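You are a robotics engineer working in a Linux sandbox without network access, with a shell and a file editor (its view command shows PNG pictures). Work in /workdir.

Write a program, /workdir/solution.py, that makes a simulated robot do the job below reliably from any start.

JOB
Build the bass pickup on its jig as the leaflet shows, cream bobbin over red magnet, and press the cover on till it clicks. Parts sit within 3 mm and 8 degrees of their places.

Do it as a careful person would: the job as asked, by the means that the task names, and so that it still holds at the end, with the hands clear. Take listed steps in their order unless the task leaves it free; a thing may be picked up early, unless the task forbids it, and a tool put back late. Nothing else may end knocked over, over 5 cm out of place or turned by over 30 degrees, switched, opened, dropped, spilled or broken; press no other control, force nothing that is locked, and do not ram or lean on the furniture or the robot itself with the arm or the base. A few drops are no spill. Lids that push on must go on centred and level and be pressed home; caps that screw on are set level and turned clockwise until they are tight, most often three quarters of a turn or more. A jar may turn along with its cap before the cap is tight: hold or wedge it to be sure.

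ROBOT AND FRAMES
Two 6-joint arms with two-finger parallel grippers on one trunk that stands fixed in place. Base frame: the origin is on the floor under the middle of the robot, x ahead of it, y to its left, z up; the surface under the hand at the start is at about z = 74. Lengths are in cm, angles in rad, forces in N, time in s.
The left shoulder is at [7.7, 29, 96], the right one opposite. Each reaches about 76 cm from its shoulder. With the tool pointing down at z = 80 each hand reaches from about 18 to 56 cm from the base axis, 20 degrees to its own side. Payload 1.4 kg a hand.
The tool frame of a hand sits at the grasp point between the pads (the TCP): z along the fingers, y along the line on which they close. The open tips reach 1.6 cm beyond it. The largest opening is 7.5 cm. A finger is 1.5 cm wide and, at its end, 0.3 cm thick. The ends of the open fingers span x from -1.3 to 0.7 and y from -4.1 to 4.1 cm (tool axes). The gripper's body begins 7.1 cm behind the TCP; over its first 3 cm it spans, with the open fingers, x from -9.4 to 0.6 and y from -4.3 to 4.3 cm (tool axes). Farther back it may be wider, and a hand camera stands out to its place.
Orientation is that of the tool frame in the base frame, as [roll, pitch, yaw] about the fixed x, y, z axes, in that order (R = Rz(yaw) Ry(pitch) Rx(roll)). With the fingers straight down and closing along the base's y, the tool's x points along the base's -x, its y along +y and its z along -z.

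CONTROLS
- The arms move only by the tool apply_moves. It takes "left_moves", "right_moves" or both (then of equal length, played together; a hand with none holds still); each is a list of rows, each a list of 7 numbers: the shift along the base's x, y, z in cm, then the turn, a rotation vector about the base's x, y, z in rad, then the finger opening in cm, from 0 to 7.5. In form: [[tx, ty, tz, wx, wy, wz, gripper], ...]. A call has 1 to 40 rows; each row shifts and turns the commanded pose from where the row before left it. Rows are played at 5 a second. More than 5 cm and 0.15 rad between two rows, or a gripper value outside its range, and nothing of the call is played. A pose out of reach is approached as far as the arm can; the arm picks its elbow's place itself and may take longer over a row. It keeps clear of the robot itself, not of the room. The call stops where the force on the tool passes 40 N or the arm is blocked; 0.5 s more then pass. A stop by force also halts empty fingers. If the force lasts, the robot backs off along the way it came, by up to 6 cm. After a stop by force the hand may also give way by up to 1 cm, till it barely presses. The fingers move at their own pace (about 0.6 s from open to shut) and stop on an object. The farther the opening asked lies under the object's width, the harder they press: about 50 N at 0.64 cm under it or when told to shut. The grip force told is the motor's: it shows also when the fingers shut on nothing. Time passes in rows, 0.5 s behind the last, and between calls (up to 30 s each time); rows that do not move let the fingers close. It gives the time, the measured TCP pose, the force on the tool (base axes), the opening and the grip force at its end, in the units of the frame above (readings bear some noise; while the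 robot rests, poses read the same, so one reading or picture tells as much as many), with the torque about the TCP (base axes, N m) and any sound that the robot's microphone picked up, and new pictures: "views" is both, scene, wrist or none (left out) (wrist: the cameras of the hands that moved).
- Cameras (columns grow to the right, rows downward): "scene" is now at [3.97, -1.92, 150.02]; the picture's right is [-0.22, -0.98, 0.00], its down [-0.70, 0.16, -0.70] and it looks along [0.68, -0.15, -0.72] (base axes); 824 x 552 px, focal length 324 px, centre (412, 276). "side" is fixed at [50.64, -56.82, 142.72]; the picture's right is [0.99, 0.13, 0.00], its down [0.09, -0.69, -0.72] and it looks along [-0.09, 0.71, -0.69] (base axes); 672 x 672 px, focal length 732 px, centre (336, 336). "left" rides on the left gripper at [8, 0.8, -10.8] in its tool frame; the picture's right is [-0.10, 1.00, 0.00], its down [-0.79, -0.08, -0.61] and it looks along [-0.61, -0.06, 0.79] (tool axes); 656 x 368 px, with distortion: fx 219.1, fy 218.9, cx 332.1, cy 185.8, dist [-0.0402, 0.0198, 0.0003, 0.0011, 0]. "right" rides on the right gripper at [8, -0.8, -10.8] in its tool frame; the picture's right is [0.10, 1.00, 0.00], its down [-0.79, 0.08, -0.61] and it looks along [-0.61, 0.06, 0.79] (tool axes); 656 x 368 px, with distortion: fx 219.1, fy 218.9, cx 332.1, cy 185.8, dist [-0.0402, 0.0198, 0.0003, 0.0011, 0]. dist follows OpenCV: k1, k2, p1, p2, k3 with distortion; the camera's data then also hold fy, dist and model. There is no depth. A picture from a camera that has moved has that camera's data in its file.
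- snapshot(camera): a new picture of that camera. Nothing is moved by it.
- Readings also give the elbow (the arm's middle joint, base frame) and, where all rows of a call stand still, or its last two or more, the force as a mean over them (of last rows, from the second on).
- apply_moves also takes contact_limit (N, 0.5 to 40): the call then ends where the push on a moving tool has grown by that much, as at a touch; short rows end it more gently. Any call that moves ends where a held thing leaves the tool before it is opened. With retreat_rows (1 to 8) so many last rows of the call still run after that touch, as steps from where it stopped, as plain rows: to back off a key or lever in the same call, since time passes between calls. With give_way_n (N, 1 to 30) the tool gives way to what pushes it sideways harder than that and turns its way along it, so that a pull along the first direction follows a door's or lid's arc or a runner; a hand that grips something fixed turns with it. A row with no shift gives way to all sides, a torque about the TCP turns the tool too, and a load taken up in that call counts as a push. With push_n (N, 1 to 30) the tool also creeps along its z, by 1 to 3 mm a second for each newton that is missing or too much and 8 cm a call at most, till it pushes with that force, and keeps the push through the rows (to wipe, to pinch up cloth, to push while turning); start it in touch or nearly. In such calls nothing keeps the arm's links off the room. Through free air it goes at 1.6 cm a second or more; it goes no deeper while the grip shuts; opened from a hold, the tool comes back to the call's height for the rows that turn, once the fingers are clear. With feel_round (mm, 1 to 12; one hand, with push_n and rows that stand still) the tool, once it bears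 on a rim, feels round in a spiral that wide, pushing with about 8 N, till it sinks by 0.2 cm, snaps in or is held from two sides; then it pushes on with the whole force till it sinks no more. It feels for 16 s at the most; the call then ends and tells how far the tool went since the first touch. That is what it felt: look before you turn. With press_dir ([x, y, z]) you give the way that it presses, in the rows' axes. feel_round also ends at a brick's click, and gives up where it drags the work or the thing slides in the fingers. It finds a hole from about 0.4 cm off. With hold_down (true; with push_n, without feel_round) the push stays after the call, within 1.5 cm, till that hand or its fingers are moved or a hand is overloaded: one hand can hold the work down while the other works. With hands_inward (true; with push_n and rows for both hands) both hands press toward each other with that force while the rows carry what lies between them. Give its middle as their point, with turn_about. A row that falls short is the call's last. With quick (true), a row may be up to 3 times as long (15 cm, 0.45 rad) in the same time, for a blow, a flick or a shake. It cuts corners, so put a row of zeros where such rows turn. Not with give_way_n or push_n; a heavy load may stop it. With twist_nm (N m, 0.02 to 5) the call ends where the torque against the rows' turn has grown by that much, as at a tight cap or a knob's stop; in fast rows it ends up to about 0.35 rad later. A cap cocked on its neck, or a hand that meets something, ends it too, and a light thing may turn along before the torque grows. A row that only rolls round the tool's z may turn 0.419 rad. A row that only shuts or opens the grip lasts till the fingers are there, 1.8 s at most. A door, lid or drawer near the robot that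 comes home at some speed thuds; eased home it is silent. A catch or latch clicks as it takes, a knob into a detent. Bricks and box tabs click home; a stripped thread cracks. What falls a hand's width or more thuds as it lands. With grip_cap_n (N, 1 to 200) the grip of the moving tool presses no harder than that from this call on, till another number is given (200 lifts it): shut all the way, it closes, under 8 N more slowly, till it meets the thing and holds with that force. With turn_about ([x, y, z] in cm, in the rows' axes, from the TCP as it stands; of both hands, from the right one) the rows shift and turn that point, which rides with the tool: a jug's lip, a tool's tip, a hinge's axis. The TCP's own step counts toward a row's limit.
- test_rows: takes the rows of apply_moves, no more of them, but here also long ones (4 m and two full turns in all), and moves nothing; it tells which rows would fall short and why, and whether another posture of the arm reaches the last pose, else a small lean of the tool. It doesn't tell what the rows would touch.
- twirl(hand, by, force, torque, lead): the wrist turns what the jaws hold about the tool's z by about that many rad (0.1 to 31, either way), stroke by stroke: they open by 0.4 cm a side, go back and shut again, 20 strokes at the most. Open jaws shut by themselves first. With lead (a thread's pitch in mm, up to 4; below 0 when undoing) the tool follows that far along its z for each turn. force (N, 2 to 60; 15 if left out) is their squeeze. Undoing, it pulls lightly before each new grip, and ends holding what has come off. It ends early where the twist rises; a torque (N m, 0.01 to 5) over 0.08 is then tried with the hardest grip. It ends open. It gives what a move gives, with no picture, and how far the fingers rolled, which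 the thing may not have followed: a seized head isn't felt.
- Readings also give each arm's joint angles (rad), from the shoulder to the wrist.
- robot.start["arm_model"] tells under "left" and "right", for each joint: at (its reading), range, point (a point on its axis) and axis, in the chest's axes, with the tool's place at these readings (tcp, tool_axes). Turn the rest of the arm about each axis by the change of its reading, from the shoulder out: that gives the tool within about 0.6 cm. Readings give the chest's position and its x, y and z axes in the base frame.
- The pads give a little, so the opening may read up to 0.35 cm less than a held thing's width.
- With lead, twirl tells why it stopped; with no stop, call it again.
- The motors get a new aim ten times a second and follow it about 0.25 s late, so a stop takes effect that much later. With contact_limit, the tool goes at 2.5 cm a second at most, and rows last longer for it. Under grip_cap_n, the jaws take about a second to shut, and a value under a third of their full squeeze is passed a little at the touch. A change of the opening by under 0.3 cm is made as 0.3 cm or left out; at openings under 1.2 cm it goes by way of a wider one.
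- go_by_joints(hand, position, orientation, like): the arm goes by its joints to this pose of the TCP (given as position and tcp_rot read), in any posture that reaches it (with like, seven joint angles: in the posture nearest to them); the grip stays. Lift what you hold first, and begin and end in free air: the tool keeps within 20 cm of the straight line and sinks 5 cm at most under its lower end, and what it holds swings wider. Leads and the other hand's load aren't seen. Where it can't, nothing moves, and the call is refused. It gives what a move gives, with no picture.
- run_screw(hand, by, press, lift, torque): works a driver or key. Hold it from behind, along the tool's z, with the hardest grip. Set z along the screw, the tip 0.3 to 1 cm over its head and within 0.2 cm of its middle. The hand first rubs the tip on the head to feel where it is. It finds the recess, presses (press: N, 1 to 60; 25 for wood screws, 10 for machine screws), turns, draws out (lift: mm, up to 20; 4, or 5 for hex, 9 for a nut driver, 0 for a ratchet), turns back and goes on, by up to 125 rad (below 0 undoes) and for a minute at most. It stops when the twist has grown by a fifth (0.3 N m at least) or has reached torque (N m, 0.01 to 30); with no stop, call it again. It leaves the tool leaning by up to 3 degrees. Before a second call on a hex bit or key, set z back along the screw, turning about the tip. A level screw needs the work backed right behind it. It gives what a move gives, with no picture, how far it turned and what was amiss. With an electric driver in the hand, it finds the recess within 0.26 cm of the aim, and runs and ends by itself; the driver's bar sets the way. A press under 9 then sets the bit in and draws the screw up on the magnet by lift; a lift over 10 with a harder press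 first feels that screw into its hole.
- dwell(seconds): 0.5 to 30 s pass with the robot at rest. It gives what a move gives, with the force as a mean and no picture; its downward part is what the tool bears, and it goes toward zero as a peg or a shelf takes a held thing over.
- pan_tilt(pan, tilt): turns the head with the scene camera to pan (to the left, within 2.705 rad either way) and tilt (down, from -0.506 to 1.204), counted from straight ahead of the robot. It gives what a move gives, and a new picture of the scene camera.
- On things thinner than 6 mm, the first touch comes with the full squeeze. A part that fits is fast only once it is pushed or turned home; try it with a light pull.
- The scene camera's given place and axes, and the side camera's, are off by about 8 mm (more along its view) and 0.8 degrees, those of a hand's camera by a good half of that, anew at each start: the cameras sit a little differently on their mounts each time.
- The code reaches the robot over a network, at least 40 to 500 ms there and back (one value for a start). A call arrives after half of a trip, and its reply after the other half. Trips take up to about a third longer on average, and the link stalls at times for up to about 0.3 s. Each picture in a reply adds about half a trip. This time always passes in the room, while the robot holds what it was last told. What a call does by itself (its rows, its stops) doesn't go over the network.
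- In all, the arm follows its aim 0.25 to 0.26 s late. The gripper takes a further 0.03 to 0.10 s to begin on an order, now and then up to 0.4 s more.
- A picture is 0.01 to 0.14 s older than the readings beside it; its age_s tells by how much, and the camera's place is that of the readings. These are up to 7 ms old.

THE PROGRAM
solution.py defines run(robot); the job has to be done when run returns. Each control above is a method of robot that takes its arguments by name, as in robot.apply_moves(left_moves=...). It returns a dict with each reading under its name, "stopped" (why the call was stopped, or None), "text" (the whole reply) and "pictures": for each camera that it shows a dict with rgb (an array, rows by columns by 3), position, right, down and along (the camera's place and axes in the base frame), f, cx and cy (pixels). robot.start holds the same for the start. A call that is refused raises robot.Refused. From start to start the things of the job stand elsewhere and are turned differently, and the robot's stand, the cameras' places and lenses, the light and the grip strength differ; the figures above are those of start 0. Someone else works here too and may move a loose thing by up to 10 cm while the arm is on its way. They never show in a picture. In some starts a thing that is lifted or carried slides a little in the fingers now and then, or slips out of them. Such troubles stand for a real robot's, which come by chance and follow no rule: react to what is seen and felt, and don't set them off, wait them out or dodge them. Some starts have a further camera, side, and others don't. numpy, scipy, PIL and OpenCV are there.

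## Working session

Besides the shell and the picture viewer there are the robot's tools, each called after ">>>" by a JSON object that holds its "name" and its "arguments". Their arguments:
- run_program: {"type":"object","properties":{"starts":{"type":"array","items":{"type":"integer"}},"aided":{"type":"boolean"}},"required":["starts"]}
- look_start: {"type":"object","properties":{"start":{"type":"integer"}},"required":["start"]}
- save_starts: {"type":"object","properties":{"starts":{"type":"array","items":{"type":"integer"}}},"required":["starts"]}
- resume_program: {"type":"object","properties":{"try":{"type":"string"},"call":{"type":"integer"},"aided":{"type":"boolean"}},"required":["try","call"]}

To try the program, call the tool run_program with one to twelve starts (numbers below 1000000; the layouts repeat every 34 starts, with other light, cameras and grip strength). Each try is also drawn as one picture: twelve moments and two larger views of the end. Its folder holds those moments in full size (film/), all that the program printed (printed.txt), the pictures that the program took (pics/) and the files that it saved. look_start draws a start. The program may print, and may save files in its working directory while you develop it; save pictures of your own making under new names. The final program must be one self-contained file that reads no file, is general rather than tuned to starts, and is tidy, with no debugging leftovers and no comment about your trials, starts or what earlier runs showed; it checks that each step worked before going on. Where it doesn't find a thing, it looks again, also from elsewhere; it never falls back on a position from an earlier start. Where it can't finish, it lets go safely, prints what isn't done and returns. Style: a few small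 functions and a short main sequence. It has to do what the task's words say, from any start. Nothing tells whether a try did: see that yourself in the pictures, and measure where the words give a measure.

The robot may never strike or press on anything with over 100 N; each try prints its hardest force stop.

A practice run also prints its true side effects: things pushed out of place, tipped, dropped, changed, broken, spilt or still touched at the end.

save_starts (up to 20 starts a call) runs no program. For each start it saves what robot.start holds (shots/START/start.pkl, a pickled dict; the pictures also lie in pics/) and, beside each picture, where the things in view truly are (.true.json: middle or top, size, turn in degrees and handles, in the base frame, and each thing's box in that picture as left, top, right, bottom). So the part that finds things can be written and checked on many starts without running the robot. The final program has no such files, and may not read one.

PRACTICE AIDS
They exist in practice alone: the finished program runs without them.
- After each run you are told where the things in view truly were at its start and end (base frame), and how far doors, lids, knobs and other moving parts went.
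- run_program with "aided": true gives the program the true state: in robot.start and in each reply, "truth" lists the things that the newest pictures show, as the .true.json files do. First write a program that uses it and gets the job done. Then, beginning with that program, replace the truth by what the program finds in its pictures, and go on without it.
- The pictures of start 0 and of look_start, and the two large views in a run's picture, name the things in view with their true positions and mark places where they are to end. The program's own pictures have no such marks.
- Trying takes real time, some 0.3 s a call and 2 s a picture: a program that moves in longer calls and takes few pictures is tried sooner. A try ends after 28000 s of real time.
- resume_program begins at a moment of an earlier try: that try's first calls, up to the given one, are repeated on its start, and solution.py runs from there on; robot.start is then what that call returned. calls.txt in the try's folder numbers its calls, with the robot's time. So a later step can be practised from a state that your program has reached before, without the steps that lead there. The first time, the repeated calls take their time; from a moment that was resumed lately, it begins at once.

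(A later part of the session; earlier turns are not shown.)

```bash
cd /workdir && ls && wc -l src/*.py && cat mk.sh && cat src/c_arm.py
```

```text
__pycache__
ba.pkl
ba.py
cams.pkl
dev
err.pkl
ev.py
fing.py
fing2.py
fv.pkl
geo.py
kin.py
m0.png
m1.png
mk.sh
mkstate.py
mont.py
ov.py
pics
runs
shots
sim0.py
sm.sh
solution.py
src
start0
t1.py
t10.py
t11.py
t12.py
t13.py
t14.py
t15.py
t16.py
t17.py
t18.py
t19.py
t2.py
t20.py
t21.py
t22.py
t23.py
t24.py
t25.py
t26.py
t27.py
t28.py
t29.py
t3.py
t30.py
t31.py
t32.py
t33.py
t34.py
t35.py
t36.py
t37.py
t38.py
t39.py
t4.py
t40.py
t41.py
t42.py
t43.py
t44.py
t45.py
t46.py
t47.py
t48.py
t49.py
t5.py
t50.py
t51.py
t52.py
t53.py
t54.py
t55.py
t56.py
t57.py
t58.py
t59.py
t6.py
t60.py
t61.py
t62.py
t63.py
t64.py
t65.py
t66.py
t67.py
t68.py
t69.py
t7.py
t8.py
t9.py
tl.py
trc.sh
  196 src/a_geom.py
  247 src/b_vision.py
  213 src/c_arm.py
  354 src/d_job.py
  395 src/e_work.py
 1405 total
#!/bin/sh
cd /workdir; cat src/*.py dev/hook.py "$@" > solution.py; python3 -m py_compile solution.py


# -------------------------------------------------------------------- arms

JOINTS = [0, 1, 3, 4, 5, 6]
FRICTION = np.array([4.5, 18, 16, 16, 8, 8]) * 1e-3  # how far each joint trails its command
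BACKLASH = np.array([2.5, 1.6, 1.2, 2.0, 4.5, 2.0]) * 1e-3
MOST_SAG = np.array([8, 35, 50, 50, 15, 8]) * 1e-3
EASY = np.array([0.1, 0.1, 0.5, 0.22, 0.1, 0.1])  # how far the joints had best keep from their limits
BENT = 0.4  # the least angle of the elbow, as a stretched arm can't be steered
STIFFNESS = np.array([80, 80, 80, 10, 10, 10.0])  # N m per rad
CORNER = np.array([0.55, 0, 1.63])  # the fingertips' corner on the camera's side
TIPS = np.array([CORNER, CORNER * (-1, 1, 1)])


class Mishap(Exception):
    """A step did not go as planned."""


def attitude(yaw, lean):
    """Fingers down, the camera behind them as seen along yaw, the tips leant away from it."""
    return spin(2, yaw) @ spin(1, 180 - lean)


class Hand:
    """An arm whose pose is the true one, as far as its camera has shown the readings' errors."""

    def __init__(self, robot, side):
        self.robot, self.side, self.sign = robot, side, 1 if side == "left" else -1
        model, chest = robot.start["arm_model"][side], np.array(robot.start["chest position"])
        self.q = self.zero = np.array(model["at"])[JOINTS]
        self.ends = (np.array(model["range"])[JOINTS] + (0.02, -0.02)).T
        self.ends[0, 2] = BENT
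        self.limits = self.ends + np.outer((1, -1), [0.08, 0.08, 0.11, 0.05, 0.08, 0.03])
        self.points, self.axes = np.array(model["point"])[JOINTS] + chest, unit(np.array(model["axis"])[JOINTS])
        self.tool = pose(model["tcp"] + chest, Rotation.from_matrix(np.array(model["tool_axes"]).T).as_matrix())
        self.bias = np.zeros(9)  # six joint offsets and a shift of the base
        self.bias_cov = np.diag([0.025, 0.006, 0.008, 0.035, 0.03, 0.04, 1.5, 1.3, 0.3]) ** 2
        self.sag, self.way, self.grip, self.clicked = np.zeros(6), np.zeros(6), 7.5, False
        self.barred = []  # joint angles that the robot would not go to
        self.read(robot.start)
        self.command = self.q
        self.eye = inv(self.reading) @ self.view.pose

    def chain(self, q):
        """The tool's pose at these joint angles, and its Jacobian."""
        T, points, axes = np.eye(4), [], []
        for point, axis, angle in zip(self.points, self.axes, q - self.zero):
            points.append(apply(T, point))
            axes.append(T[:3, :3] @ axis)
            turn = cv2.Rodrigues(axis * angle)[0]
            T = T @ pose(point - turn @ point, turn)
        T = T @ self.tool
        return T, np.c_[np.cross(axes, T[:3, 3] - points), axes].T

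    def solve(self, target, q, limits=(-9, 9)):
        """Joint angles as near to the target as the limits allow, and the miss that is left."""
        scale = np.array([1, 1, 1, 12, 12, 12])
        for _ in range(25):
            T, J = self.chain(q)
            miss, J = gap(T, target) * scale, J * scale[:, None]
            if norm(miss) < 1e-3:
                break
            pull = J.T @ miss
            J = J * ~((q <= limits[0]) & (pull < 0) | (q >= limits[1]) & (pull > 0))
            step = np.linalg.solve(J.T @ J + np.eye(6), J.T @ miss)
            q = np.clip(q + step / max(1, abs(step).max() / 0.4), *limits)
        return q, norm(miss)

    def joints(self, target, q=None):
        """The joint readings at which the tool truly is at the target, and the miss."""
        q = np.array([0, 0.9, 1.1, 0.8, 1.57, 0]) if q is None else q
        q, miss = self.solve(pose(-self.bias[6:]) @ target, q + self.bias[:6], self.limits + self.bias[:6])
        return q - self.bias[:6], miss

    def effort(self, target):
        """How awkward the pose is: nought with all joints far from their limits, infinite out of reach."""
        q, miss = self.joints(target)
        if miss > 0.03 or self.joints(raised(target, 2.5), q)[1] > 0.3:
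            return np.inf
        slack = np.minimum(q - self.limits[0], self.limits[1] - q)
        return 12 * (np.maximum(1 - slack / EASY, 0) ** 2).sum() + 3 * sum(norm(q - bar) < 0.25 for bar in self.barred)

    def at(self, q):
        return pose(self.bias[6:]) @ self.chain(q + self.bias[:6])[0]

    def sees(self, thing):
        """From the frame in which the thing's pose is given to the camera's."""
        return inv(self.eye if thing.holder is self else self.pose @ self.eye)

    def bulk(self):
        return np.vstack([HAND_BULK, apply(self.eye, CAMERA_BULK)])

    def hulls(self):
        return [apply(inv(self.eye), hull) for hull in finger_hulls(self.opening) + [GRIPPER_BODY]]

    def read(self, reply):
        self.reply, self.opening = reply, reply[self.side + "_opening"]
        sounds = [text for text in reply["text"].split("\n") if text.startswith("heard")]
        self.clicked |= any("snap" in sound or "click" in sound for sound in sounds)
        shots = reply.get("pictures") or {}
        self.view = View(shots[self.side]) if self.side in shots else None
        turn = Rotation.from_euler("xyz", reply[self.side + "_tcp_rot"]).as_matrix()
        self.reading = pose(reply[self.side + "_position"], turn)
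        self.q = self.solve(self.reading, np.array(reply[self.side + "_joint angles"])[JOINTS])[0]
        self.predict()

    def predict(self):
        T, J = self.chain(self.q + self.bias[:6])
        self.pose, self.slopes = pose(self.bias[6:]) @ T, np.c_[J, np.eye(6)[:, :3]]
        self.cov = self.slopes @ self.bias_cov @ self.slopes.T

    def loosen(self, factor):
        self.bias_cov = self.bias_cov + np.diag(factor * np.r_[BACKLASH, 0.03, 0.03, 0.03]) ** 2
        self.predict()

    def learn(self, seen, cov):
        """Take in a measured pose of the tool."""
        gain = self.bias_cov @ self.slopes.T @ inv(self.cov)
        self.bias_cov = self.bias_cov - gain @ (self.cov - cov) @ gain.T
        for _ in range(2):
            self.bias = self.bias + gain @ gap(self.pose, seen)
            self.predict()

    def play(self, path, grip=None, look=False, **options):
        """Command these joint angles, one set a row."""
        self.grip = self.grip if grip is None else float(np.clip(grip, 0, 7.5))
        rows, before, path = [], self.chain(self.command)[0], np.clip(path, *self.ends)
        for q in path:
            after = self.chain(q)[0]
            step = gap(before, after)
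            count = int(max(norm(step[:3]) / 4.8, norm(step[3:]) / 0.145)) + 1
            rows += [[*map(float, step / count), self.grip]] * count
            before = after
        while rows:
            batch, rows = rows[:40], rows[40:]
            if look and not rows:
                options["views"] = "wrist"
            try:
                self.read(self.robot.apply_moves(**{self.side + "_moves": batch}, **options))
            except self.robot.Refused as refusal:
                raise Mishap(refusal) from None
            if self.reply["stopped"] or "out of reach" in self.reply["text"]:
                self.barred += [] if self.reply["stopped"] else [path[-1]]
                self.command = self.q
                raise Mishap(self.reply["stopped"] or "out of reach")
        self.command = path[-1]

    def hold(self, rows=1, **options):
        self.play([self.command] * rows, **options)

    def restate(self):
        """In free air, give the robot the commanded pose afresh, as the rows only tell its changes."""
        T = self.chain(self.command)[0]
        with suppress(self.robot.Refused):
            self.read(self.robot.go_by_joints(hand=self.side, position=T[:3, 3].tolist(),
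                                              orientation=Rotation.from_matrix(T[:3, :3]).as_euler("xyz").tolist(),
                                              like=self.reply[self.side + "_joint angles"]))

    def route(self, corners):
        """Rows of joint angles through these ones."""
        path = []
        for q, goal in zip(corners, corners[1:]):
            step = gap(self.at(q), self.at(goal))
            count = int(max(norm(step[:3]) / 3, norm(step[3:]) / 0.13, abs(goal - q).max() / 0.15)) + 1
            path += list(np.linspace(q, goal, count + 1)[1:])

    def rise(self, height, **options):
        """Straight up from where the tool is, all joints starting together."""
        back = self.joints(raised(self.pose, height), self.q)[0] - self.q
        start = self.q + self.sag + np.clip(back / abs(back).max() * 5, -1, 1) * FRICTION
        self.play([start + back * k for k in (0, 0.08, 0.2, 0.4, 0.7, 1, 1)], **options)

    def outward(self):
        """The level direction from the shoulder to the tool."""
        return unit(self.pose[:2, 3] - self.points[1, :2])

    def strain(self, force, slant=0.0):
        """How far the joint commands must lead to push down with this force, and outward with a share of it."""
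        return force * np.r_[slant * self.outward(), -1] @ self.chain(self.q)[1][:3] / 100 / STIFFNESS

    def lead(self):
        """How far the commanded place is ahead of the tool."""
        return norm(gap(self.reading, self.chain(self.command)[0])[:3])

    def settle(self, target, lift=1.2, **options):
        """Come down onto the target in free air, always the same way, so that the joints' friction repeats."""
        q = self.joints(target, self.q)[0]
        back = self.joints(raised(target, lift), q)[0] - q
        self.way = np.where((back < 0) & np.isin(range(6), (1, 2, 3)), -1, 1)
        aim, back = q + self.sag - self.way * FRICTION, back + 0.008 * self.way
        descent = [aim + back * 0.6 ** k for k in range(7)]
        self.play([aim + back + 2 * self.way * FRICTION] * 3 + descent + [aim] * 2, **options)
        self.sag = np.clip(self.sag + 0.8 * np.clip(q - self.q, -0.03, 0.03), -MOST_SAG, MOST_SAG)

    def ease(self, target, within, **options):
        """Settle on the target again and again, till the tool is about that near to it."""
        for tolerance in within * np.array([1, 1, 1.2, 1.5, 2, 3]):
            self.settle(target, **options)
            if norm(gap(target, self.pose)[:3] * (0.6, 0.6, 1)) < tolerance:
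                return
        raise Mishap("the hand does not get where it should")

    def sink(self, depth, force, **options):
        """After settling, go on straight down by that much, and then push with that force."""
        down = self.joints(raised(self.pose, -depth), self.q)[0] - self.q
        path = [self.command + down * k for k in np.linspace(0, 1, 3 + int(3 * abs(depth)))[1:]]
        self.play(path + [path[-1] + self.strain(force) * k for k in (0, 0.3, 0.6, 1, 1)], **options)

    def relax(self):
        """After sinking, stop pushing but stay there."""
        self.play(np.linspace(self.command, self.q + self.sag - self.way * FRICTION, 4)[1:])
```

```bash
cd /workdir && cat src/e_work.py
```

```text
# ---------------------------------------------------------------- planning

GRIP_DEPTH = dict(plate=0.55, magnet=0.42, bobbin=0.42, pole=0.55, cover=0.4)
# Heights over the seat: where a part hovers clear of all, where its landing aims, and below which it is in.
LANDING = dict(plate=(1.25, 0.65, 0.7), magnet=(1.55, 0.1, 0.22), bobbin=(1.15, 0.5, 0.63),
               pole=(1.6, 0.8, 0.7), cover=(2.6, 1.3, 1.4))
ON_TOP = dict(pole=1.22, bobbin=0.76)  # the height over its seat of a part that has missed its hole or studs
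# A part that lands beside its place slides away from the shoulder under the push, so it lands this much short.
SHORT = dict(plate=0.04, magnet=0.025, bobbin=0.06, pole=0.16, cover=0.12)
DEPTHS = (0, 0, 0.1, -0.1, 0, 0.2, -0.2, 0.1, -0.1)  # landings spread along the line of sight, where it is least sure


def is_toppled(part, T):
    return part.kind == "pole" and tilt(T) > 45


def span(part, grasp):
    """The opening at which the fingers go over the part."""
    width = np.ptp(apply(inv(grasp), part.hull)[:, 1])
    return 6.0 if part.kind == "cover" else min(width, part.size[1] + 1) + 1


def grasps(part, T, askew):
    """Poses of the tool in the frame of a part at pose T, each with its cost, the best first."""
    roll, size = upright(part, T)
    height = size[2] / 2 - GRIP_DEPTH[part.kind]
    if part.kind == "cover":  # too far off to be spanned from the side: the fingertips go into two opposite holes
        return [(abs(lean - 39) / 10, pose((0, 0, height)) @ attitude(turn + diagonal, lean) @ pose(-CORNER))
                for lean, diagonal, turn in product((38, 43, 33, 48, 28), (-20.6, 20.6), (90, -90))]
    holds = [(0, 0, 0)]  # along the part, skew and cant
    if is_toppled(part, T):  # only a hold near its end lets it be stood up
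        height, holds = -0.27, [(-0.4, 0, 0)] + [(0, skew, 0) for skew in range(-42, 43, 14)]
    elif part.kind != "pole":
        holds = list(product((0, 0.6, -0.6, 1.2, -1.2, 1.8, -1.8), [0], [0]))
        if askew:
            slants = [*product([0], (0, 12, -12, 24, -24)), *product((20, -20), (12, -12))]
            holds = [(along, *slant) for along in (0, 0.6, -0.6, 1.2, -1.2, 1.8, -1.8, 2.6, -2.6) for slant in slants]
    elif askew:
        holds = [(0, skew, 0) for skew in range(-75, 91, 15)]
    options = [(abs(lean - 32) / 12 + abs(along) + abs(skew) / (25 if part.kind == "pole" else 6) + abs(cant) / 4,
                roll @ spin(2, turn) @ pose((along, 0, height)) @ spin(0, cant) @ attitude(skew, lean) @ pose(-CORNER))
               for turn, lean, (along, skew, cant) in product((0, 180), [*range(-10, 50, 5), 42.5], holds)]
    return sorted(options, key=first)


def set_down_effort(bench, hand, part, tool, room=0.8):
    """How awkward it is to set the part down with the tool there; infinite if the fingertips would land first."""
    tips_clear = apply(tool, TIPS)[:, 2].min() > TABLE + 0.12 * (part.kind == "pole")
    return bench.effort(hand, tool, part, room) if tips_clear else np.inf


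def choose(bench, part, T, goals, askew=False):
    """The cost, the hand and the grasp of the best way to carry the part from pose T to one of the goals."""
    best, touched = (np.inf, None, None), [part] + [part.base] * (part.kind != "pole")
    for (cost, grasp), hand in product(grasps(part, T, askew), bench.hands):
        tool, cost = T @ grasp, cost + 0.3 * (hand.side == "left")
        if cost > best[0]:
            continue
        room = bench.room(np.maximum(apply(tool, finger_points(span(part, grasp))), (-99, -99, TABLE + 0.2)), *touched)
        cost += 0.7 * sum(norm(gap(tool, missed) * (1, 1, 1, 5, 5, 5)) < 1 for missed in part.missed)
        cost += 0 if room > 0.1 else 40 - 60 * room if room > -0.3 else np.inf
        if cost < best[0]:
            cost += 0.5 * bench.effort(hand, tool, part)
        if cost < best[0]:
            cost += min(extra + set_down_effort(bench, hand, part, goal @ grasp) for extra, goal in goals)
            best = min(best, (cost, hand, grasp), key=first)
    return best


def spare_places(bench, part):
    """Free places on the table where the right hand can take the part, first those where it can lean far."""
    margin = frame_points(part.size[0] + 2, part.size[1] + 4, 0.1)
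    steps = sorted(product(range(11, 26, 2), range(-10, 10, 2)), key=lambda step: np.hypot(step[0] - 15, step[1] - 1))
    spots = [bench.jig.pose @ level(y, x, part.size[2] / 2 - 1, heading(part.offset)) for x, y in steps]
    tools = [[spin(2, turn) @ attitude(0, lean) @ pose(-CORNER) for turn in (0, 180)] for lean in (43, 37, 30)]
    return (T for pair, T in product(tools, spots) if bench.room(apply(raised(T, 0.3), margin), part) > 0.25
            and min(bench.effort(bench.hands[1], T @ tool, part, 1.2) for tool in pair) < 1)


def spare_poses(part, places):
    """Ways to set the part down there, each with its cost.

    A magnet on its edge goes down aslant, to fall flat. A toppled pole is stood up, or else laid ready for that.
    """
    T, lies = part.holder.pose @ part.pose if part.holder else part.pose, [(0, np.eye(4))]
    if part.kind == "magnet" and (part.holder.opening < 0.85 if part.holder else tilt(T) > 45):
        lies = [(0, pose((0, 0, 0.4)) @ spin(0, roll)) for roll in (48, -48, 132, -132)]
    elif is_toppled(part, T):
        lies = [(0, level(0, 0, 0.07, yaw) @ spin(1, pitch) @ spin(0, flip))
                for yaw, pitch, flip in product((85, 100), (10, -10), (0, 180))]
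        lies += [(6, level(0, 0, -0.42, yaw) @ spin(1, 90)) for yaw in (-30, 60)]
    return [(cost, place @ spin(2, turn) @ lie) for place, turn, (cost, lie) in product(places, (0, 180), lies)]


def plan(bench, part):
    """A hand, a grasp, and whether they bring the part to its seat or only to a spare place.

    A magnet always goes by way of a spare place, where a hand sees it and the jig together.
    """
    seats, cost = [(0, T) for T in part.seats()], np.inf
    if tilt(part.pose) < 45 and (part.taken or part.kind != "magnet"):
        cost, hand, grasp = choose(bench, part, part.pose, seats)
    places = list(islice(spare_places(bench, part), 2)) if cost > 2.5 else []
    if places:
        askew = part.kind in ("magnet", "pole") or tilt(part.pose) > 8
        there, *way = choose(bench, part, part.pose, spare_poses(part, places), askew)
        if 1.5 + 0.3 * there + min(choose(bench, part, places[0], seats)[0], 30) < cost:
            return *way, False
    if cost == np.inf:
        raise Mishap("no grasp reaches it")
    return hand, grasp, True


# ---------------------------------------------------------------- handling

FRESH = doubt(0.08, 0.05, 0.08, 1.0, 0.6, 1.0)  # how a part may sit in the fingers: just taken, or held
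SNUG = doubt(0.02, 0.02, 0.02, 0.3, 0.3, 0.3)


def is_centred(part, play):
    """A magnet that lies farther aside than that may be riding on one of the plate's ribs."""
    return part.kind != "magnet" or abs(part.misfit()[1][:, 1]).max() < play


def is_seated(part):
    """Whether the part is in its place; the cover is seated here before it is pressed."""
    step, corners = part.misfit()
    is_down = abs(corners[:, 2].max()) < (0.5 if part.kind == "cover" else 0.2)
    return is_down and norm(step[:2]) < 0.26 and norm(step[3:]) < 0.09


def is_stuck(part):
    """Whether a part that isn't seated stands so near over its place that a light push may do."""
    return part.kind != "magnet" and tilt(part.pose) < 15 and norm(part.misfit()[0][:2]) < 0.26


def check_grip(bench, hand, part, cov=SNUG):
    """Measure how the part sits between the fingers."""
    if hand.opening < part.size[1:].min() * 0.5:
        raise Mishap("it is not in the hand")
    usual, before, sights = part.match, part.pose, [bench.sight(hand, part)]
    plain, down = part.kind != "pole", np.r_[hand.pose[2, :3], 0, 0, 0]
    slid = doubt(0.03 + 0.3 * plain, 0.04, 0.03 + 0.3 * plain, 0.7, 4, 0.7) + 0.2 ** 2 * np.outer(down, down)
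    measure(part, sights, (before, cov, 0), (before, slid, 0.12))
    if plain and part.match < 0.7 * usual:
        steps = RNG.multivariate_normal(np.zeros(6), np.diag([0.6, 0, 0.6, 0, 0.2, 0]) ** 2, 14)
        measure(part, sights, (part.pose, cov, 0), *[(nudge(before, step), slid, 0.15) for step in steps])


def squared(part, T):
    """Shutting fingers bring a part at pose T midway between them, and turn it till it lies flat on their pads."""
    axis = max(np.r_[T[:3, :3].T, -T[:3, :3].T], key=lambda v: v[1])
    turn = unit(np.cross(axis, (0, 1, 0))) * np.arccos(min(axis[1], 1)) * (part.kind != "cover")
    T = pose(CORNER, turn) @ pose(-CORNER) @ T
    return pose((0, -T[1, 3], 0)) @ T


def pick(bench, part):
    """Take the part. True if the grasp is one that reaches its seat."""
    hand, grasp, direct = plan(bench, part)
    part.missed.append(part.pose @ grasp)
    bench.call(hand)
    bench.travel(hand, raised(part.pose @ grasp, 3.5), grip=span(part, grasp), look=True)
    if not bench.look(hand, part, doubt(0.2, 0.2, 0.08, 0.4, 0.4, 1.5)):
        raise Mishap("it is not where it was seen")
    hand.ease(raised(part.pose @ grasp, GRIP_DEPTH[part.kind] + 0.8 + 0.2 * is_toppled(part, part.pose)), 0.4)
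    if not bench.look(hand, part, doubt(0.12, 0.12, 0.06, 0.3, 0.3, 1)):
        raise Mishap("it is not where it was seen")
    hand.ease(part.pose @ grasp, 0.11, lift=0.8)
    part.pose, part.holder, part.taken, part.taken_at = squared(part, inv(hand.pose) @ part.pose), hand, True, hand.pose
    hand.hold(4, grip=0)
    hand.rise(2.2, look=True)
    check_grip(bench, hand, part, FRESH)
    part.missed.pop()
    return direct


def release(hand, part):
    """Open the fingers a little and draw them up."""
    part.pose, part.holder = hand.pose @ part.pose, None
    hand.hold(2, grip=hand.opening + (0.65 if part.kind == "pole" else 0.9))
    hand.rise(2.5)


def way_down(bench, hand, part):
    """Where the tool sets the held part on the table, level if it can; failing that, where it took the part."""
    pitches = [(abs(pitch) / 2, abs(np.radians(pitch)) * part.size[0] / 2, spin(1, pitch))
               for pitch in (0, 8, -8, 20, -20, 35, -35)]
    best = (np.inf, part.taken_at)
    for count, place in enumerate(islice(spare_places(bench, part), 60)):
        for (cost, T), (extra, height, turn) in product(spare_poses(part, [place]), pitches):
            tool = raised(T, height) @ turn @ inv(part.pose)
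            cost += extra - tilt(tool) / 30 + set_down_effort(bench, hand, part, tool, 0.4)
            best = min(best, (cost, tool), key=first)
        if count > 0 and best[0] < 2:
            break
    return best[1]


def put_aside(bench, hand, part):
    tool = way_down(bench, hand, part)
    bench.travel(hand, raised(tool, 3), look=True)
    bench.orient(hand)
    hand.settle(raised(tool, 1.5))
    hand.ease(raised(tool, 0.8), 0.3)
    hand.sink(min(hand.pose[2, 3] - tool[2, 3] - 0.1, 0.8), 1.5)
    hand.relax()
    release(hand, part)


def hover(bench, hand, part, aim, aside):
    """Settle over the part's seat till the picture shows it that far aside. False if it never does."""
    for tolerance in (0.06, 0.07, 0.09, 0.12, 0.2):
        hand.settle(aim(LANDING[part.kind][0], aside), look=True)
        check_grip(bench, hand, part)
        if hand.view.oriented and norm(part.misfit()[0][:2] - aside) < tolerance:
            return True
    return False


def has_slipped_in(part):
    """Whether the part, still in the fingers, has gone down into its place."""
    step, corners = part.misfit()
    return corners[:, 2].max() < LANDING[part.kind][2] and norm(step[:2]) < 0.5 and is_centred(part, 0.1)


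def better_lead(hand, part, lead):
    """How far aside to hover after a landing that has missed."""
    step = part.misfit()[0]
    if part.kind == "magnet":
        return np.clip(lead - 0.5 * step[:2], -0.2, 0.2)
    if abs(step[2] / ON_TOP.get(part.kind, np.inf) - 1) < 0.2:  # its known height tells how far it is from the camera
        ray = hand.pose[:3, :3] @ (part.pose - hand.eye)[:3, 3]
        return 0.8 * (step[2] - ON_TOP[part.kind]) * ray[:2] / ray[2] - SHORT[part.kind] * hand.outward()
    return lead


def insert(bench, hand, part):
    """Land the part on its place again and again, till it slips in. False if it never does."""
    side = np.argmin([bench.effort(hand, T @ inv(part.pose), part, 0.4) for T in part.seats()])

    def aim(height, aside=(0, 0)):
        return pose((*aside, height)) @ part.seats()[side] @ inv(part.pose)

    def well_held():
        too_deep = part.kind == "magnet" and apply(inv(part.pose), CORNER)[2] < -0.25
        return bench.effort(hand, aim(0), part, 0.4) < 7 and not too_deep

    if not well_held():
        return False
    high, low, _ = LANDING[part.kind]
    bench.travel(hand, aim(high + 1.5), look=True)
    check_grip(bench, hand, part)
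    hand.settle(aim(high + 0.6))
    lead = -SHORT[part.kind] * hand.outward()
    sweep = unit((hand.pose @ hand.eye)[:2, 2]) * (part.kind not in ("magnet", "pole"))
    for attempt, depth in enumerate(DEPTHS):
        if not well_held():
            break
        if hover(bench, hand, part, aim, lead + depth * sweep + RNG.normal(0, min(0.03 * attempt, 0.06), 2)):
            hand.sink(max(part.misfit()[0][2] - low, 0.2), 2, look=True)
            if bench.orient(hand):
                if has_slipped_in(part):
                    hand.relax()
                    if is_centred(part, 0.13):  # the hand shifts a little as it stops pushing
                        return True
                lead = better_lead(hand, part, lead)
    hand.rise(2)
    return False


def press(bench, part, force, along=0.0):
    """Push on the part's top with the shut fingertips, harder and harder, up to that force or till it clicks."""
    top = part.pose @ pose((along, 0, part.size[2] / 2 + 0.1))
    hands = sorted(bench.hands, key=lambda hand: hand.pose[2, 3])
    tools = ((hand, top @ attitude(yaw, lean) @ pose(-CORNER))
             for hand, lean, yaw in product(hands, range(20, 50, 4), (90, -90)))
    hand, tool = next((way for way in tools if bench.effort(*way, part) < 0.7), (None, None))
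    if hand is None:
        raise Mishap("it can't be reached to be pressed")
    bench.call(hand)
    bench.travel(hand, raised(tool, 2.5), grip=0, look=True)
    bench.orient(hand)
    hand.ease(raised(tool, 0.8), 0.15)
    hand.sink(0.8, 2)
    for pushed in range(2, force, 2):  # the arm is stiffer against a slanting push, and stops if it trails by 15 cm
        hand.play([hand.command + hand.strain(2, 0.45 * (pushed >= 10))] * 2)
        if hand.clicked or hand.lead() > 13.5:
            break
    hand.relax()
    hand.rise(2.5)


def fasten(part):
    """From now on the part is a landmark."""
    seat = part.seats()[0]
    yaw = heading(seat) + (heading(part.pose) - heading(seat) + 90) % 180 - 90
    part.pose, part.fixed = level(*part.pose[:2, 3], seat[2, 3], yaw), True


def get_clear(bench, part):
    """After a mishap: note if the part has left the hand, and lift the hands."""
    hand = part.holder
    if hand and hand.opening < 0.3:
        part.pose, part.holder = level(*hand.pose[:2, 3], TABLE + part.size[2] / 2, 0), None
    for hand in bench.hands:
        if hand.pose[2, 3] < TABLE + 8:
            hand.rise(3)


def install(bench, part):
    """Bring the part to its seat, in as many tries as it takes."""
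    trouble = pressed = direct = False
    for attempt in range(16):
        try:
            if trouble:
                get_clear(bench, part)
            trouble = False
            if not part.holder:
                bench.locate(part)
                if is_seated(part) and (is_centred(part, 0.135) or attempt >= 5):
                    return fasten(part)
                pressed = not pressed and is_stuck(part)
                if pressed:
                    press(bench, part, 6)
                    continue
                direct = pick(bench, part)
            if direct and insert(bench, part.holder, part):
                release(part.holder, part)
            else:
                put_aside(bench, part.holder, part)
        except Mishap as mishap:
            print(f"{part.label}: {mishap}; trying again")
            trouble = True
    raise Mishap(f"the {part.label} does not go into its place")


def prepare(bench):
    """Find the things with the head, from another angle if need be, and calibrate both hands on the jig."""
    left, right = bench.hands
    for pan in (0, 0.3, -0.3):
        with suppress(Mishap):
            view = bench.overview(pan)
            bench.find_fixtures(view)
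            bench.find_parts(view)
            if min(bench.jig.match, bench.tray.match) > 0.25 and bench.calibrate(right) and bench.measure_tray(right):
                if bench.calibrate(left):
                    return
    raise Mishap("the jig and the tray can't be made out")


def snap_home(bench, cover):
    """Press the cover on till it clicks: in the middle, else toward its ends."""
    for hand in bench.hands:
        hand.clicked = False
    for along in (0, 2, -2, 0):
        try:
            press(bench, cover, 30, along)
        except Mishap as mishap:
            print(f"pressing the cover: {mishap}")
            get_clear(bench, cover)
        if any(hand.clicked for hand in bench.hands):
            return
        cover.fixed = False
        install(bench, cover)
    raise Mishap("the cover is on, but no click was heard")


def withdraw(bench):
    """Set down whatever is still held, and take the hands away."""
    for part in bench.parts:
        with suppress(Mishap):
            if part.holder:
                get_clear(bench, part)
            if part.holder:
                put_aside(bench, part.holder, part)
    for hand in bench.hands:
        with suppress(Mishap):
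            bench.park(hand)


def run(robot):
    bench = Bench(robot)
    try:
        prepare(bench)
        for part in bench.parts:
            install(bench, part)
        snap_home(bench, bench.cover)
        print("The pickup is built and its cover has clicked.")
    except Exception as trouble:  # whatever it is, the hands must let go and get clear
        missing = [part.label for part in bench.parts if not part.fixed]
        print(f"Not done: {trouble}. Not in place:", ", ".join(missing) or "nothing")
    withdraw(bench)
```

```bash
cd /workdir && cat src/d_job.py
```

```text
# ------------------------------------------------------------------- bench

AHEAD = np.array([46, 3, TABLE])
DECK = block(40, 80, 60, 92.5, x=-1.5)  # the robot's own, from which it keeps the hands
PARKED = np.radians([-10, -13, 107, 79, 90, -9])  # the joint angles that put a hand high up at the robot's side
# Where the right hand stands to see all round the jig: its place from the jig, its yaw and its lean.
SURVEY = [(-2, -12, 8, 90, 33), (-6, -8, 13, 30, 18), (-9, -4, 11, -30, 18)]


def distance(points, T, corners):
    """How far the nearest point stays outside the box with these corners at pose T."""
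    local = apply(inv(T), points)
    return np.maximum(corners.min(0) - local, local - corners.max(0)).max(1).min()


def in_line(camera, T, height):
    """The pose at that height which the camera sees in the same direction as T."""
    return pose((T[:3, 3] - camera) * (height - T[2, 3]) / (T[2, 3] - camera[2])) @ T


def upright(part, T):
    """The roll that brings the z of a part at pose T nearest to up, and its size in the rolled axes."""
    rolls = [spin(0, angle) for angle in (0, 90, 180, 270)] + [spin(1, 90), spin(1, -90)]
    roll = max(rolls, key=lambda turn: (T @ turn)[2, 2])
    return roll, abs(roll[:3, :3].T @ part.size)


def is_dark(hand, cover):
    """Whether the hand sees the cover's colour all over its top, since the bare pickup has much the same edges."""
    top = list(product(1.95 * np.arange(-2, 3), (-1.8, -1.1, 0, 1.1, 1.8), [cover.size[2] / 2]))
    pixels = hand.view.project(apply(hand.sees(cover) @ cover.pose, top))
    return (likeness(hand.view.tints(pixels[None]), "cover") > 0.1).mean() > 0.7


def find_amplifier(view):
    """The boxes that stand for the amplifier, placed by its red chassis; none if that isn't in view."""
    grid, alike = colour_map(view, view.pose, "amplifier", AHEAD + 5 * UP, 45)
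    red = cv2.morphologyEx(np.uint8((alike > 0.6) & (grid[..., 0] < 66)), cv2.MORPH_OPEN, np.ones((4, 4)))
    _, blobs, stats, _ = cv2.connectedComponentsWithStats(red)
    if len(stats) < 2 or stats[1:, 4].max() * CELL ** 2 <= 20:
        return []
    chassis = grid[blobs == 1 + stats[1:, 4].argmax()]
    end = chassis[abs(chassis[:, 1]).argmin(), 1]
    return [(pose((chassis[:, 0].max(), end + np.copysign(16, end), TABLE)), box) for box in BOXES["amplifier"]]


class Bench:
    """What is known of the things on the bench."""

    def __init__(self, robot):
        self.robot = robot
        self.hands = Hand(robot, "left"), Hand(robot, "right")
        self.jig, self.tray, self.rest = (Thing(name, name) for name in ("jig", "tray", "rest"))
        self.parts, self.amplifier, self.surveyed = [], [], None
        plate = self.add("plate", "plate", self.jig, 0, 0, 1.125)
        self.add("red", "magnet", plate, 0, 1.1, 0.425)
        self.add("blue", "magnet", plate, 0, -1.1, 0.425)
        cream = self.add("cream", "bobbin", plate, 0, 1.1, 1.325)
        black = self.add("black", "bobbin", plate, 0, -1.1, 1.325)
        self.poles = [self.add("pole", "pole", bobbin, x, 0, 0.3, -65)
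                      for bobbin, x in product((black, cream), POLE_X[::-1])]
        self.cover = self.add("cover", "cover", plate, 0, 0, 1.175)
        self.things = [self.jig, self.tray, self.rest] + self.parts
        self.jig.fixed = True

    def add(self, name, kind, base, x, y, z, yaw=0):
        part = Thing(name, kind)
        part.base, part.offset = base, level(x, y, z, yaw)
        self.parts.append(part)
        return part

    def room(self, points, *without):
        """How far these points stay from the table and all that stands on it."""
        boxes = [(t.pose, box) for t in self.things if not t.holder and t not in without for box in t.boxes]
        boxes += self.amplifier + [(pose(), DECK)]
        return min(points[:, 2].min() - TABLE, *(distance(points, *box) for box in boxes))

    def effort(self, hand, tool, part=None, room=0.8):
        """How awkward the pose is for the hand; infinite unless it keeps that room from all but the part."""
        return hand.effort(tool) if self.room(apply(tool, hand.bulk()), part) > room else np.inf

    def travel(self, hand, target, **options):
        """Go to the target by the lowest way that is clear."""
        start, (goal, miss) = hand.command - hand.sag, hand.joints(target)
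        if miss > 1.5:
            raise Mishap("the place is out of reach")
        loads = [apply(t.pose, frame_points(*t.size)) for t in self.parts if t.holder is hand]
        points = np.vstack([hand.bulk(), finger_points(hand.opening), *loads])
        ways, low = [], min(hand.pose[2, 3], target[2, 3])
        for height in low + np.array([0, 1.5, 3, 5, 8, 12, 17, 22]):
            tops = [hand.joints(raised(hand.at(q), max(height - hand.at(q)[2, 3], 0)), q)[0] for q in (start, goal)]
            clear = min(self.room(apply(hand.at(q), points)) for q in np.linspace(*tops, 30))
            ways.append((clear, hand.route([start, *tops] + [goal] * 4)))
            if clear > min(1.2 + 0.06 * norm(gap(hand.pose, target)[:3]), 3):
                break
        hand.play(max(ways, key=lambda way: way[0])[1] + hand.sag, **options)

    def park(self, *hands):
        """Out of the head camera's way, and high over everything."""
        for hand in hands:
            rest = hand.at(PARKED)
            if norm(hand.pose[:3, 3] - rest[:3, 3]) > 4:
                self.travel(hand, rest)
                hand.restate()

    def call(self, hand):
        """Make way for this hand."""
        self.park(*(other for other in self.hands if other is not hand))

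    def overview(self, pan=0.0, tilt=1.0):
        self.park(*self.hands)
        return View(self.robot.pan_tilt(pan=pan, tilt=tilt)["pictures"]["scene"])

    def find_fixtures(self, view):
        """The jig with its red side, the tray with its poles, the magnets' rest and the amplifier."""
        hulls = []
        for thing in self.jig, self.tray, self.rest:
            thing.pose, thing.match = find(view, view.pose, thing, AHEAD + thing.size[2] / 2 * UP, 28, hulls)
            hulls.append(apply(inv(view.pose) @ thing.pose, 1.15 * thing.hull))
        labels = [(x, y, 1) for y in (3.7, -3.7) for x in np.linspace(-1.5, 1.5, 9)]
        pixels = view.project(apply(inv(view.pose) @ self.jig.pose, labels))
        redness = view.tints(pixels.reshape(2, -1, 2))[..., 1].mean(1)
        self.jig.pose = self.jig.pose @ spin(2, 180 * (redness[1] > redness[0]))
        sockets = apply(self.tray.pose, list(product((5.4, 1.8, -1.8, -5.4), (1.9, -1.9), [0.925])))
        for pole, socket in zip(self.poles, sorted(sockets, key=lambda p: 2 * p[0] + p[1])):
            pole.pose = level(*socket, heading(self.jig.pose @ pole.offset))
        self.amplifier = find_amplifier(view)

    def find_parts(self, view):
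        boxes = [(t.pose, 1.1 * t.hull) for t in self.things if t.fixed and t.kind not in ("jig", "plate")]
        hulls = [apply(inv(view.pose) @ T, box) for T, box in boxes + self.amplifier]
        for part in self.parts:
            if not part.fixed and part.kind != "pole":
                rise = dict(plate=1.2, magnet=0.3).get(part.kind, 0) + part.size[2] / 2
                part.pose, part.match = find(view, view.pose, part, AHEAD + rise * UP, 28, hulls)

    def hulls(self, hand, without):
        """The hulls of the hand and of all things but one, in the hand camera's frame."""
        others = [self.jig, self.tray] if without.kind == "cover" else [t for t in self.things if t is not without]
        hulls = [apply(hand.sees(t) @ t.pose, t.hull) for t in others if t.holder in (None, hand)]
        if without.name == "blue" and without.holder:  # it can't be told from the blue tray behind it
            hulls.append(0.1 * apply(hand.sees(self.tray) @ self.tray.pose, self.tray.hull * (1.1, 1.2, 1.5)))
        return hand.hulls() + hulls

    def landmarks(self, hand, things):
        """The hand's newest picture as a shot of those of the things that stand fast."""
        edges = [carried(t.pose, visible(t, hand.sees(t) @ t.pose, self.hulls(hand, t)))
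                 for t in things if t.fixed and t.kind != "magnet"]
        return hand.view, np.vstack(edges), lambda T: inv(T @ hand.eye)

    def orient(self, hand):
        """Correct the hand's pose by the landmarks. False if the picture doesn't show them."""
        usual = hand.bias_cov
        for things, slack, enough in ((self.things, 1, 25), ((self.jig, self.tray), 5, 60)):
            hand.loosen(slack)
            found = fit([self.landmarks(hand, things)], hand.pose, hand.cov)
            hand.view.oriented = found.match > 0.45 and found.seen >= enough
            if hand.view.oriented:
                hand.learn(found.pose, found.cov)
                return True
        hand.bias_cov = usual
        hand.loosen(1)
        return False

    def orient_roughly(self, hand):
        """The same for a hand that may be some centimetres from where it is read."""
        shot, cov = self.landmarks(hand, self.things), doubt(0.6, 0.6, 0.8, 3, 3, 3)
        fits = [fit([shot], pose((x, y, 0)) @ hand.pose, cov) for x, y in product(np.linspace(-4.5, 4.5, 7), repeat=2)]
        best = max(fits, key=lambda found: found.match * found.seen)
        if best.match > 0.6:
            hand.learn(best.pose, 9 * best.cov)
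        return best.match > 0.6

    def sight(self, hand, thing):
        """The hand's view, the way from the thing's frame of reference to the camera's, and what may hide the thing."""
        if hand.view is None:
            hand.hold(look=True)
        if hand.view.oriented is None:
            self.orient(hand)
        return hand.view, hand.sees(thing), self.hulls(hand, thing)

    def look(self, hand, thing, cov):
        """Measure the thing in the hand's picture, about where it is taken to be."""
        sights, wide = [self.sight(hand, thing)], cov + doubt(0.4, 0.4, 0.1, 1, 1, 1)
        return (measure(thing, sights, (thing.pose, cov if hand.view.oriented else wide, 0))
                or thing.kind != "pole" and measure(thing, sights, (thing.pose, 3 * wide, 0)))

    def search(self, hand, thing, reach):
        """The thing's level pose by its colour in the hand's newest picture, or None."""
        camera = hand.pose @ hand.eye
        guess, score = find(hand.view, camera, thing, thing.pose[:3, 3], reach, hand.hulls())
        return guess @ spin(2, 180 * (guess[:3, 0] @ thing.pose[:3, 0] < 0)) if score > 0.25 else None

    def viewpoint(self, hand, thing, aside=0):
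        """The cost and the pose of the hand's best view of the thing from above, or from that far aside."""
        away = thing.pose[:3, 3] - hand.points[1]
        above = level(*thing.pose[:3, 3], np.degrees(np.arctan2(away[1], away[0])))
        best = (np.inf, None)
        for back, turn in product(range(12), (0, 25, -25, 50, -50, 75, -75)):
            cost = 0.5 * back + abs(turn) / 30
            if cost < best[0]:
                place = pose((-back, -aside * hand.sign, 8 + back / 2))
                tool = above @ spin(2, turn) @ place @ attitude(0, 12 + 2 * back)
                best = min(best, (cost + self.effort(hand, tool, room=2), tool), key=first)
        return best

    def look_from(self, hand, tool, thing):
        self.travel(hand, tool, grip=7.5)
        return self.sight(hand, thing)

    def near_sights(self, hand, part):
        """Call the hand; one that has just let go of the part has a close sight of it."""
        self.call(hand)
        near = part.taken and part.kind != "cover" and norm(hand.pose[:3, 3] - part.pose[:3, 3]) < 6
        return [self.sight(hand, part)] if near else []

    def is_free(self, part, T):
        """Whether the part could be at this pose, without sticking in the jig or the cover."""
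        foot = T[None, :3, 3] - (part.size[2] / 2 - 0.3) * UP
        return all(distance(foot, solid.pose, solid.hull) > 0 for solid in (self.jig, self.cover) if solid is not part)

    def guesses(self, part, camera):
        """Options for measuring a part that the camera sees in this direction: at any height, aslant, or seated."""
        seat = part.seats()[0]
        floors = [TABLE, TABLE + 1, TABLE + 2, seat[2, 3] + 0.2 - part.size[2] / 2]
        rolls = dict(magnet=(0, 90), bobbin=(0, 25, -25)).get(part.kind, [0])
        lies = [in_line(camera, part.pose, floor + part.size[2] / 2 + abs(roll) / 300) @ spin(0, roll)
                for floor, roll in product(floors, rolls)]
        options = [(T, doubt(0.4, 0.4, 0.3, 7, 7, 4), 0.05 * (5 < tilt(T) < 45)) for T in lies]
        options.append((lies[0], doubt(0.4, 0.4, 0.06, 0.2, 0.2, 4), -0.1))
        options = [option for option in options if self.is_free(part, option[0])]
        if part.taken and norm(lies[-1][:2, 3] - seat[:2, 3]) < 1.5:
            options.append((seat, doubt(0.1, 0.1, 0.03, 0.1, 0.1, 0.7), -0.04 if part.kind == "magnet" else -0.1))
        return options

    def spot(self, part, reach=11):
        """Measure a part that may have been moved. False if it isn't about where it is taken to be."""
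        hand = min(self.hands, key=lambda h: self.viewpoint(h, part)[0] + 2 * (h.pose[2, 3] > 98))
        cost, above = self.viewpoint(hand, part)
        if cost == np.inf:
            return False
        sights = self.near_sights(hand, part) + [self.look_from(hand, above, part)]
        guess, camera = self.search(hand, part, reach), (hand.pose @ hand.eye)[:3, 3]
        doubtful = guess is None or part.name == "cream"  # shade may hide a colour, and the leaflet is cream too
        part.pose = part.pose if guess is None else guess
        cost, beside = self.viewpoint(hand, part, 10)
        if part.kind == "magnet" and len(sights) == 1 and cost < np.inf:
            sights.append(self.look_from(hand, beside, part))
            self.look(hand, self.rest, doubt(0.4, 0.4, 0, 0, 0, 3))
        options = self.guesses(part, camera)
        if not options or not measure(part, sights, *options) or doubtful and part.match < 0.5:
            return False
        roll = upright(part, part.pose)[0]
        if 0.5 < tilt(part.pose @ roll) < 4:
            flat = level(*part.pose[:3, 3], heading(part.pose)) @ inv(roll)
            measure(part, sights, (flat, doubt(0.2, 0.2, 0.2, 0.2, 0.2, 2), 0))
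        return part is not self.cover or is_dark(hand, part)

    def survey(self, pole):
        """Sights of the jig and all round it."""
        hand = self.hands[1]
        sights = self.near_sights(hand, pole)
        self.surveyed = [self.look_from(hand, pose(self.jig.pose[:3, 3] + place) @ attitude(yaw, lean), pole)
                         for *place, yaw, lean in SURVEY]
        return self.surveyed + sights

    def surface(self):
        """A grid of the places about the jig at which a pole may come to lie."""
        grid = level_grid(np.r_[0.7 * self.jig.pose[:2, 3] + 0.3 * self.tray.pose[:2, 3], TABLE + 0.5], 22)
        for thing in self.things:
            if thing.fixed and thing.kind != "pole":
                over = (abs(apply(inv(thing.pose), grid)[..., :2]) < thing.size[:2] / 2).all(-1)
                grid[over, 2] = thing.pose[2, 3] + thing.size[2] / 2 + 0.5
        return grid

    def changes(self, grid, old, new):
        """How much the bench has changed at each point of the grid, but for the cover's place."""
        rim = block(*self.cover.size[:2] + 0.5, -1, 1)
        masked = [(view, frame, hulls + [0.8 * apply(frame @ self.cover.pose, rim)]) for view, frame, hulls in old]
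        return differences(grid, masked, new)

    def spot_pole(self, pole, sights):
        """Measure a pole: in a free hole or socket, or wherever the bench has changed since it stood in the tray."""
        (socket, old), grid, seat = pole.before, self.surface(), pole.seats()[0]
        change = self.changes(grid, old, sights)

        def away(T):
            return norm(grid[..., :2] - T[:2, 3], axis=-1)

        def odds(T):
            changed = change.flat[away(T).argmin()]
            return 2 * (0.12 - changed if T is socket else changed)

        nests = [p.seats()[0] for p in self.poles if not p.fixed] + [p.before[0] for p in self.poles if p.before]
        nests += [raised(seat, 0.4), raised(seat, 0.8)]
        options = [(T, doubt(0.06, 0.06, 0.1, 1, 1, 0), -odds(T) - 0.05) for T in nests if odds(T) > 0.05]
        enough = 0.3 if norm(pole.pose[:3, 3] - seat[:3, 3]) < 0.9 else 0.42  # less where it was let go in its hole
        if options and measure(pole, sights, *options) and pole.match > enough:
            return True
        change[away(socket) < 1.2] *= 0.5
        stand = spin(2, heading(seat))
        lies = [(raised(stand, 0.4), doubt(0.3, 0.3, 0.03, 0.1, 0.1, 0), 0),
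                (stand, doubt(0.3, 0.3, 0.2, 12, 12, 0), 0.08)]
        lies += [(spin(2, yaw) @ spin(1, 90), doubt(0.25, 0.25, 0.08, 3, 3, 8), 0) for yaw in range(0, 180, 20)]
        for _ in range(3):
            place = pose(grid.reshape(-1, 3)[change.argmax()])
            options += [(place @ T, cov, handicap - odds(place)) for T, cov, handicap in lies]
            change[away(place) < 0.8] = 0
        return measure(pole, sights, *options)

    def locate_pole(self, pole):
        """Note how the bench looks while the pole is in the tray; after that, find it. Any free hole may be its own."""
        if pole.before is None:
            pole.before = pole.pose, self.surveyed or self.survey(pole)
        elif not self.spot_pole(pole, self.survey(pole)):
            raise Mishap("it is nowhere to be seen")
        for other in self.poles:
            if not other.fixed and norm(other.seats()[0][:3, 3] - pole.pose[:3, 3]) < 0.4:
                pole.base, pole.offset, other.base, other.offset = other.base, other.offset, pole.base, pole.offset

    def locate(self, part):
        """Look for the part where it was last seen, then all over the bench, and on the jig."""
        if part.kind == "pole":
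            return self.locate_pole(part)
        if self.spot(part):
            return
        for pan in (0, 0.35, -0.35):
            self.find_parts(self.overview(pan))
            if self.spot(part):
                return
        part.pose = part.seats()[0]
        if not (part.taken and self.spot(part, 2)):
            raise Mishap("it is nowhere to be seen")

    def calibrate(self, hand):
        """Find how the camera sits on the hand from the fingers, and the hand's errors from the jig."""
        self.call(hand)
        found, place = False, pose(self.jig.pose[:3, 3] + (-7, 7 * hand.sign, 12))
        for k, (yaw, lean) in enumerate([(-10, 15), (40, 10), (-70, 25)]):
            self.travel(hand, place @ attitude(yaw * hand.sign, lean), look=True)
            if k == 0:
                fingers = (hand.view, finger_edges(hand.opening), inv)
                hand.eye = fit([fingers], hand.eye, doubt(0.4, 0.4, 0.55, 0.4, 0.4, 0.4)).pose
            found = (found or self.orient_roughly(hand)) and (self.orient(hand) or found)
        return found

    def measure_tray(self, hand):
        before = self.tray.pose
        self.tray.fixed = self.look(hand, self.tray, doubt(0.5, 0.5, 0, 0, 0, 3))
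        for pole in self.poles:
            pole.pose = self.tray.pose @ inv(before) @ pole.pose
        return self.tray.fixed
```

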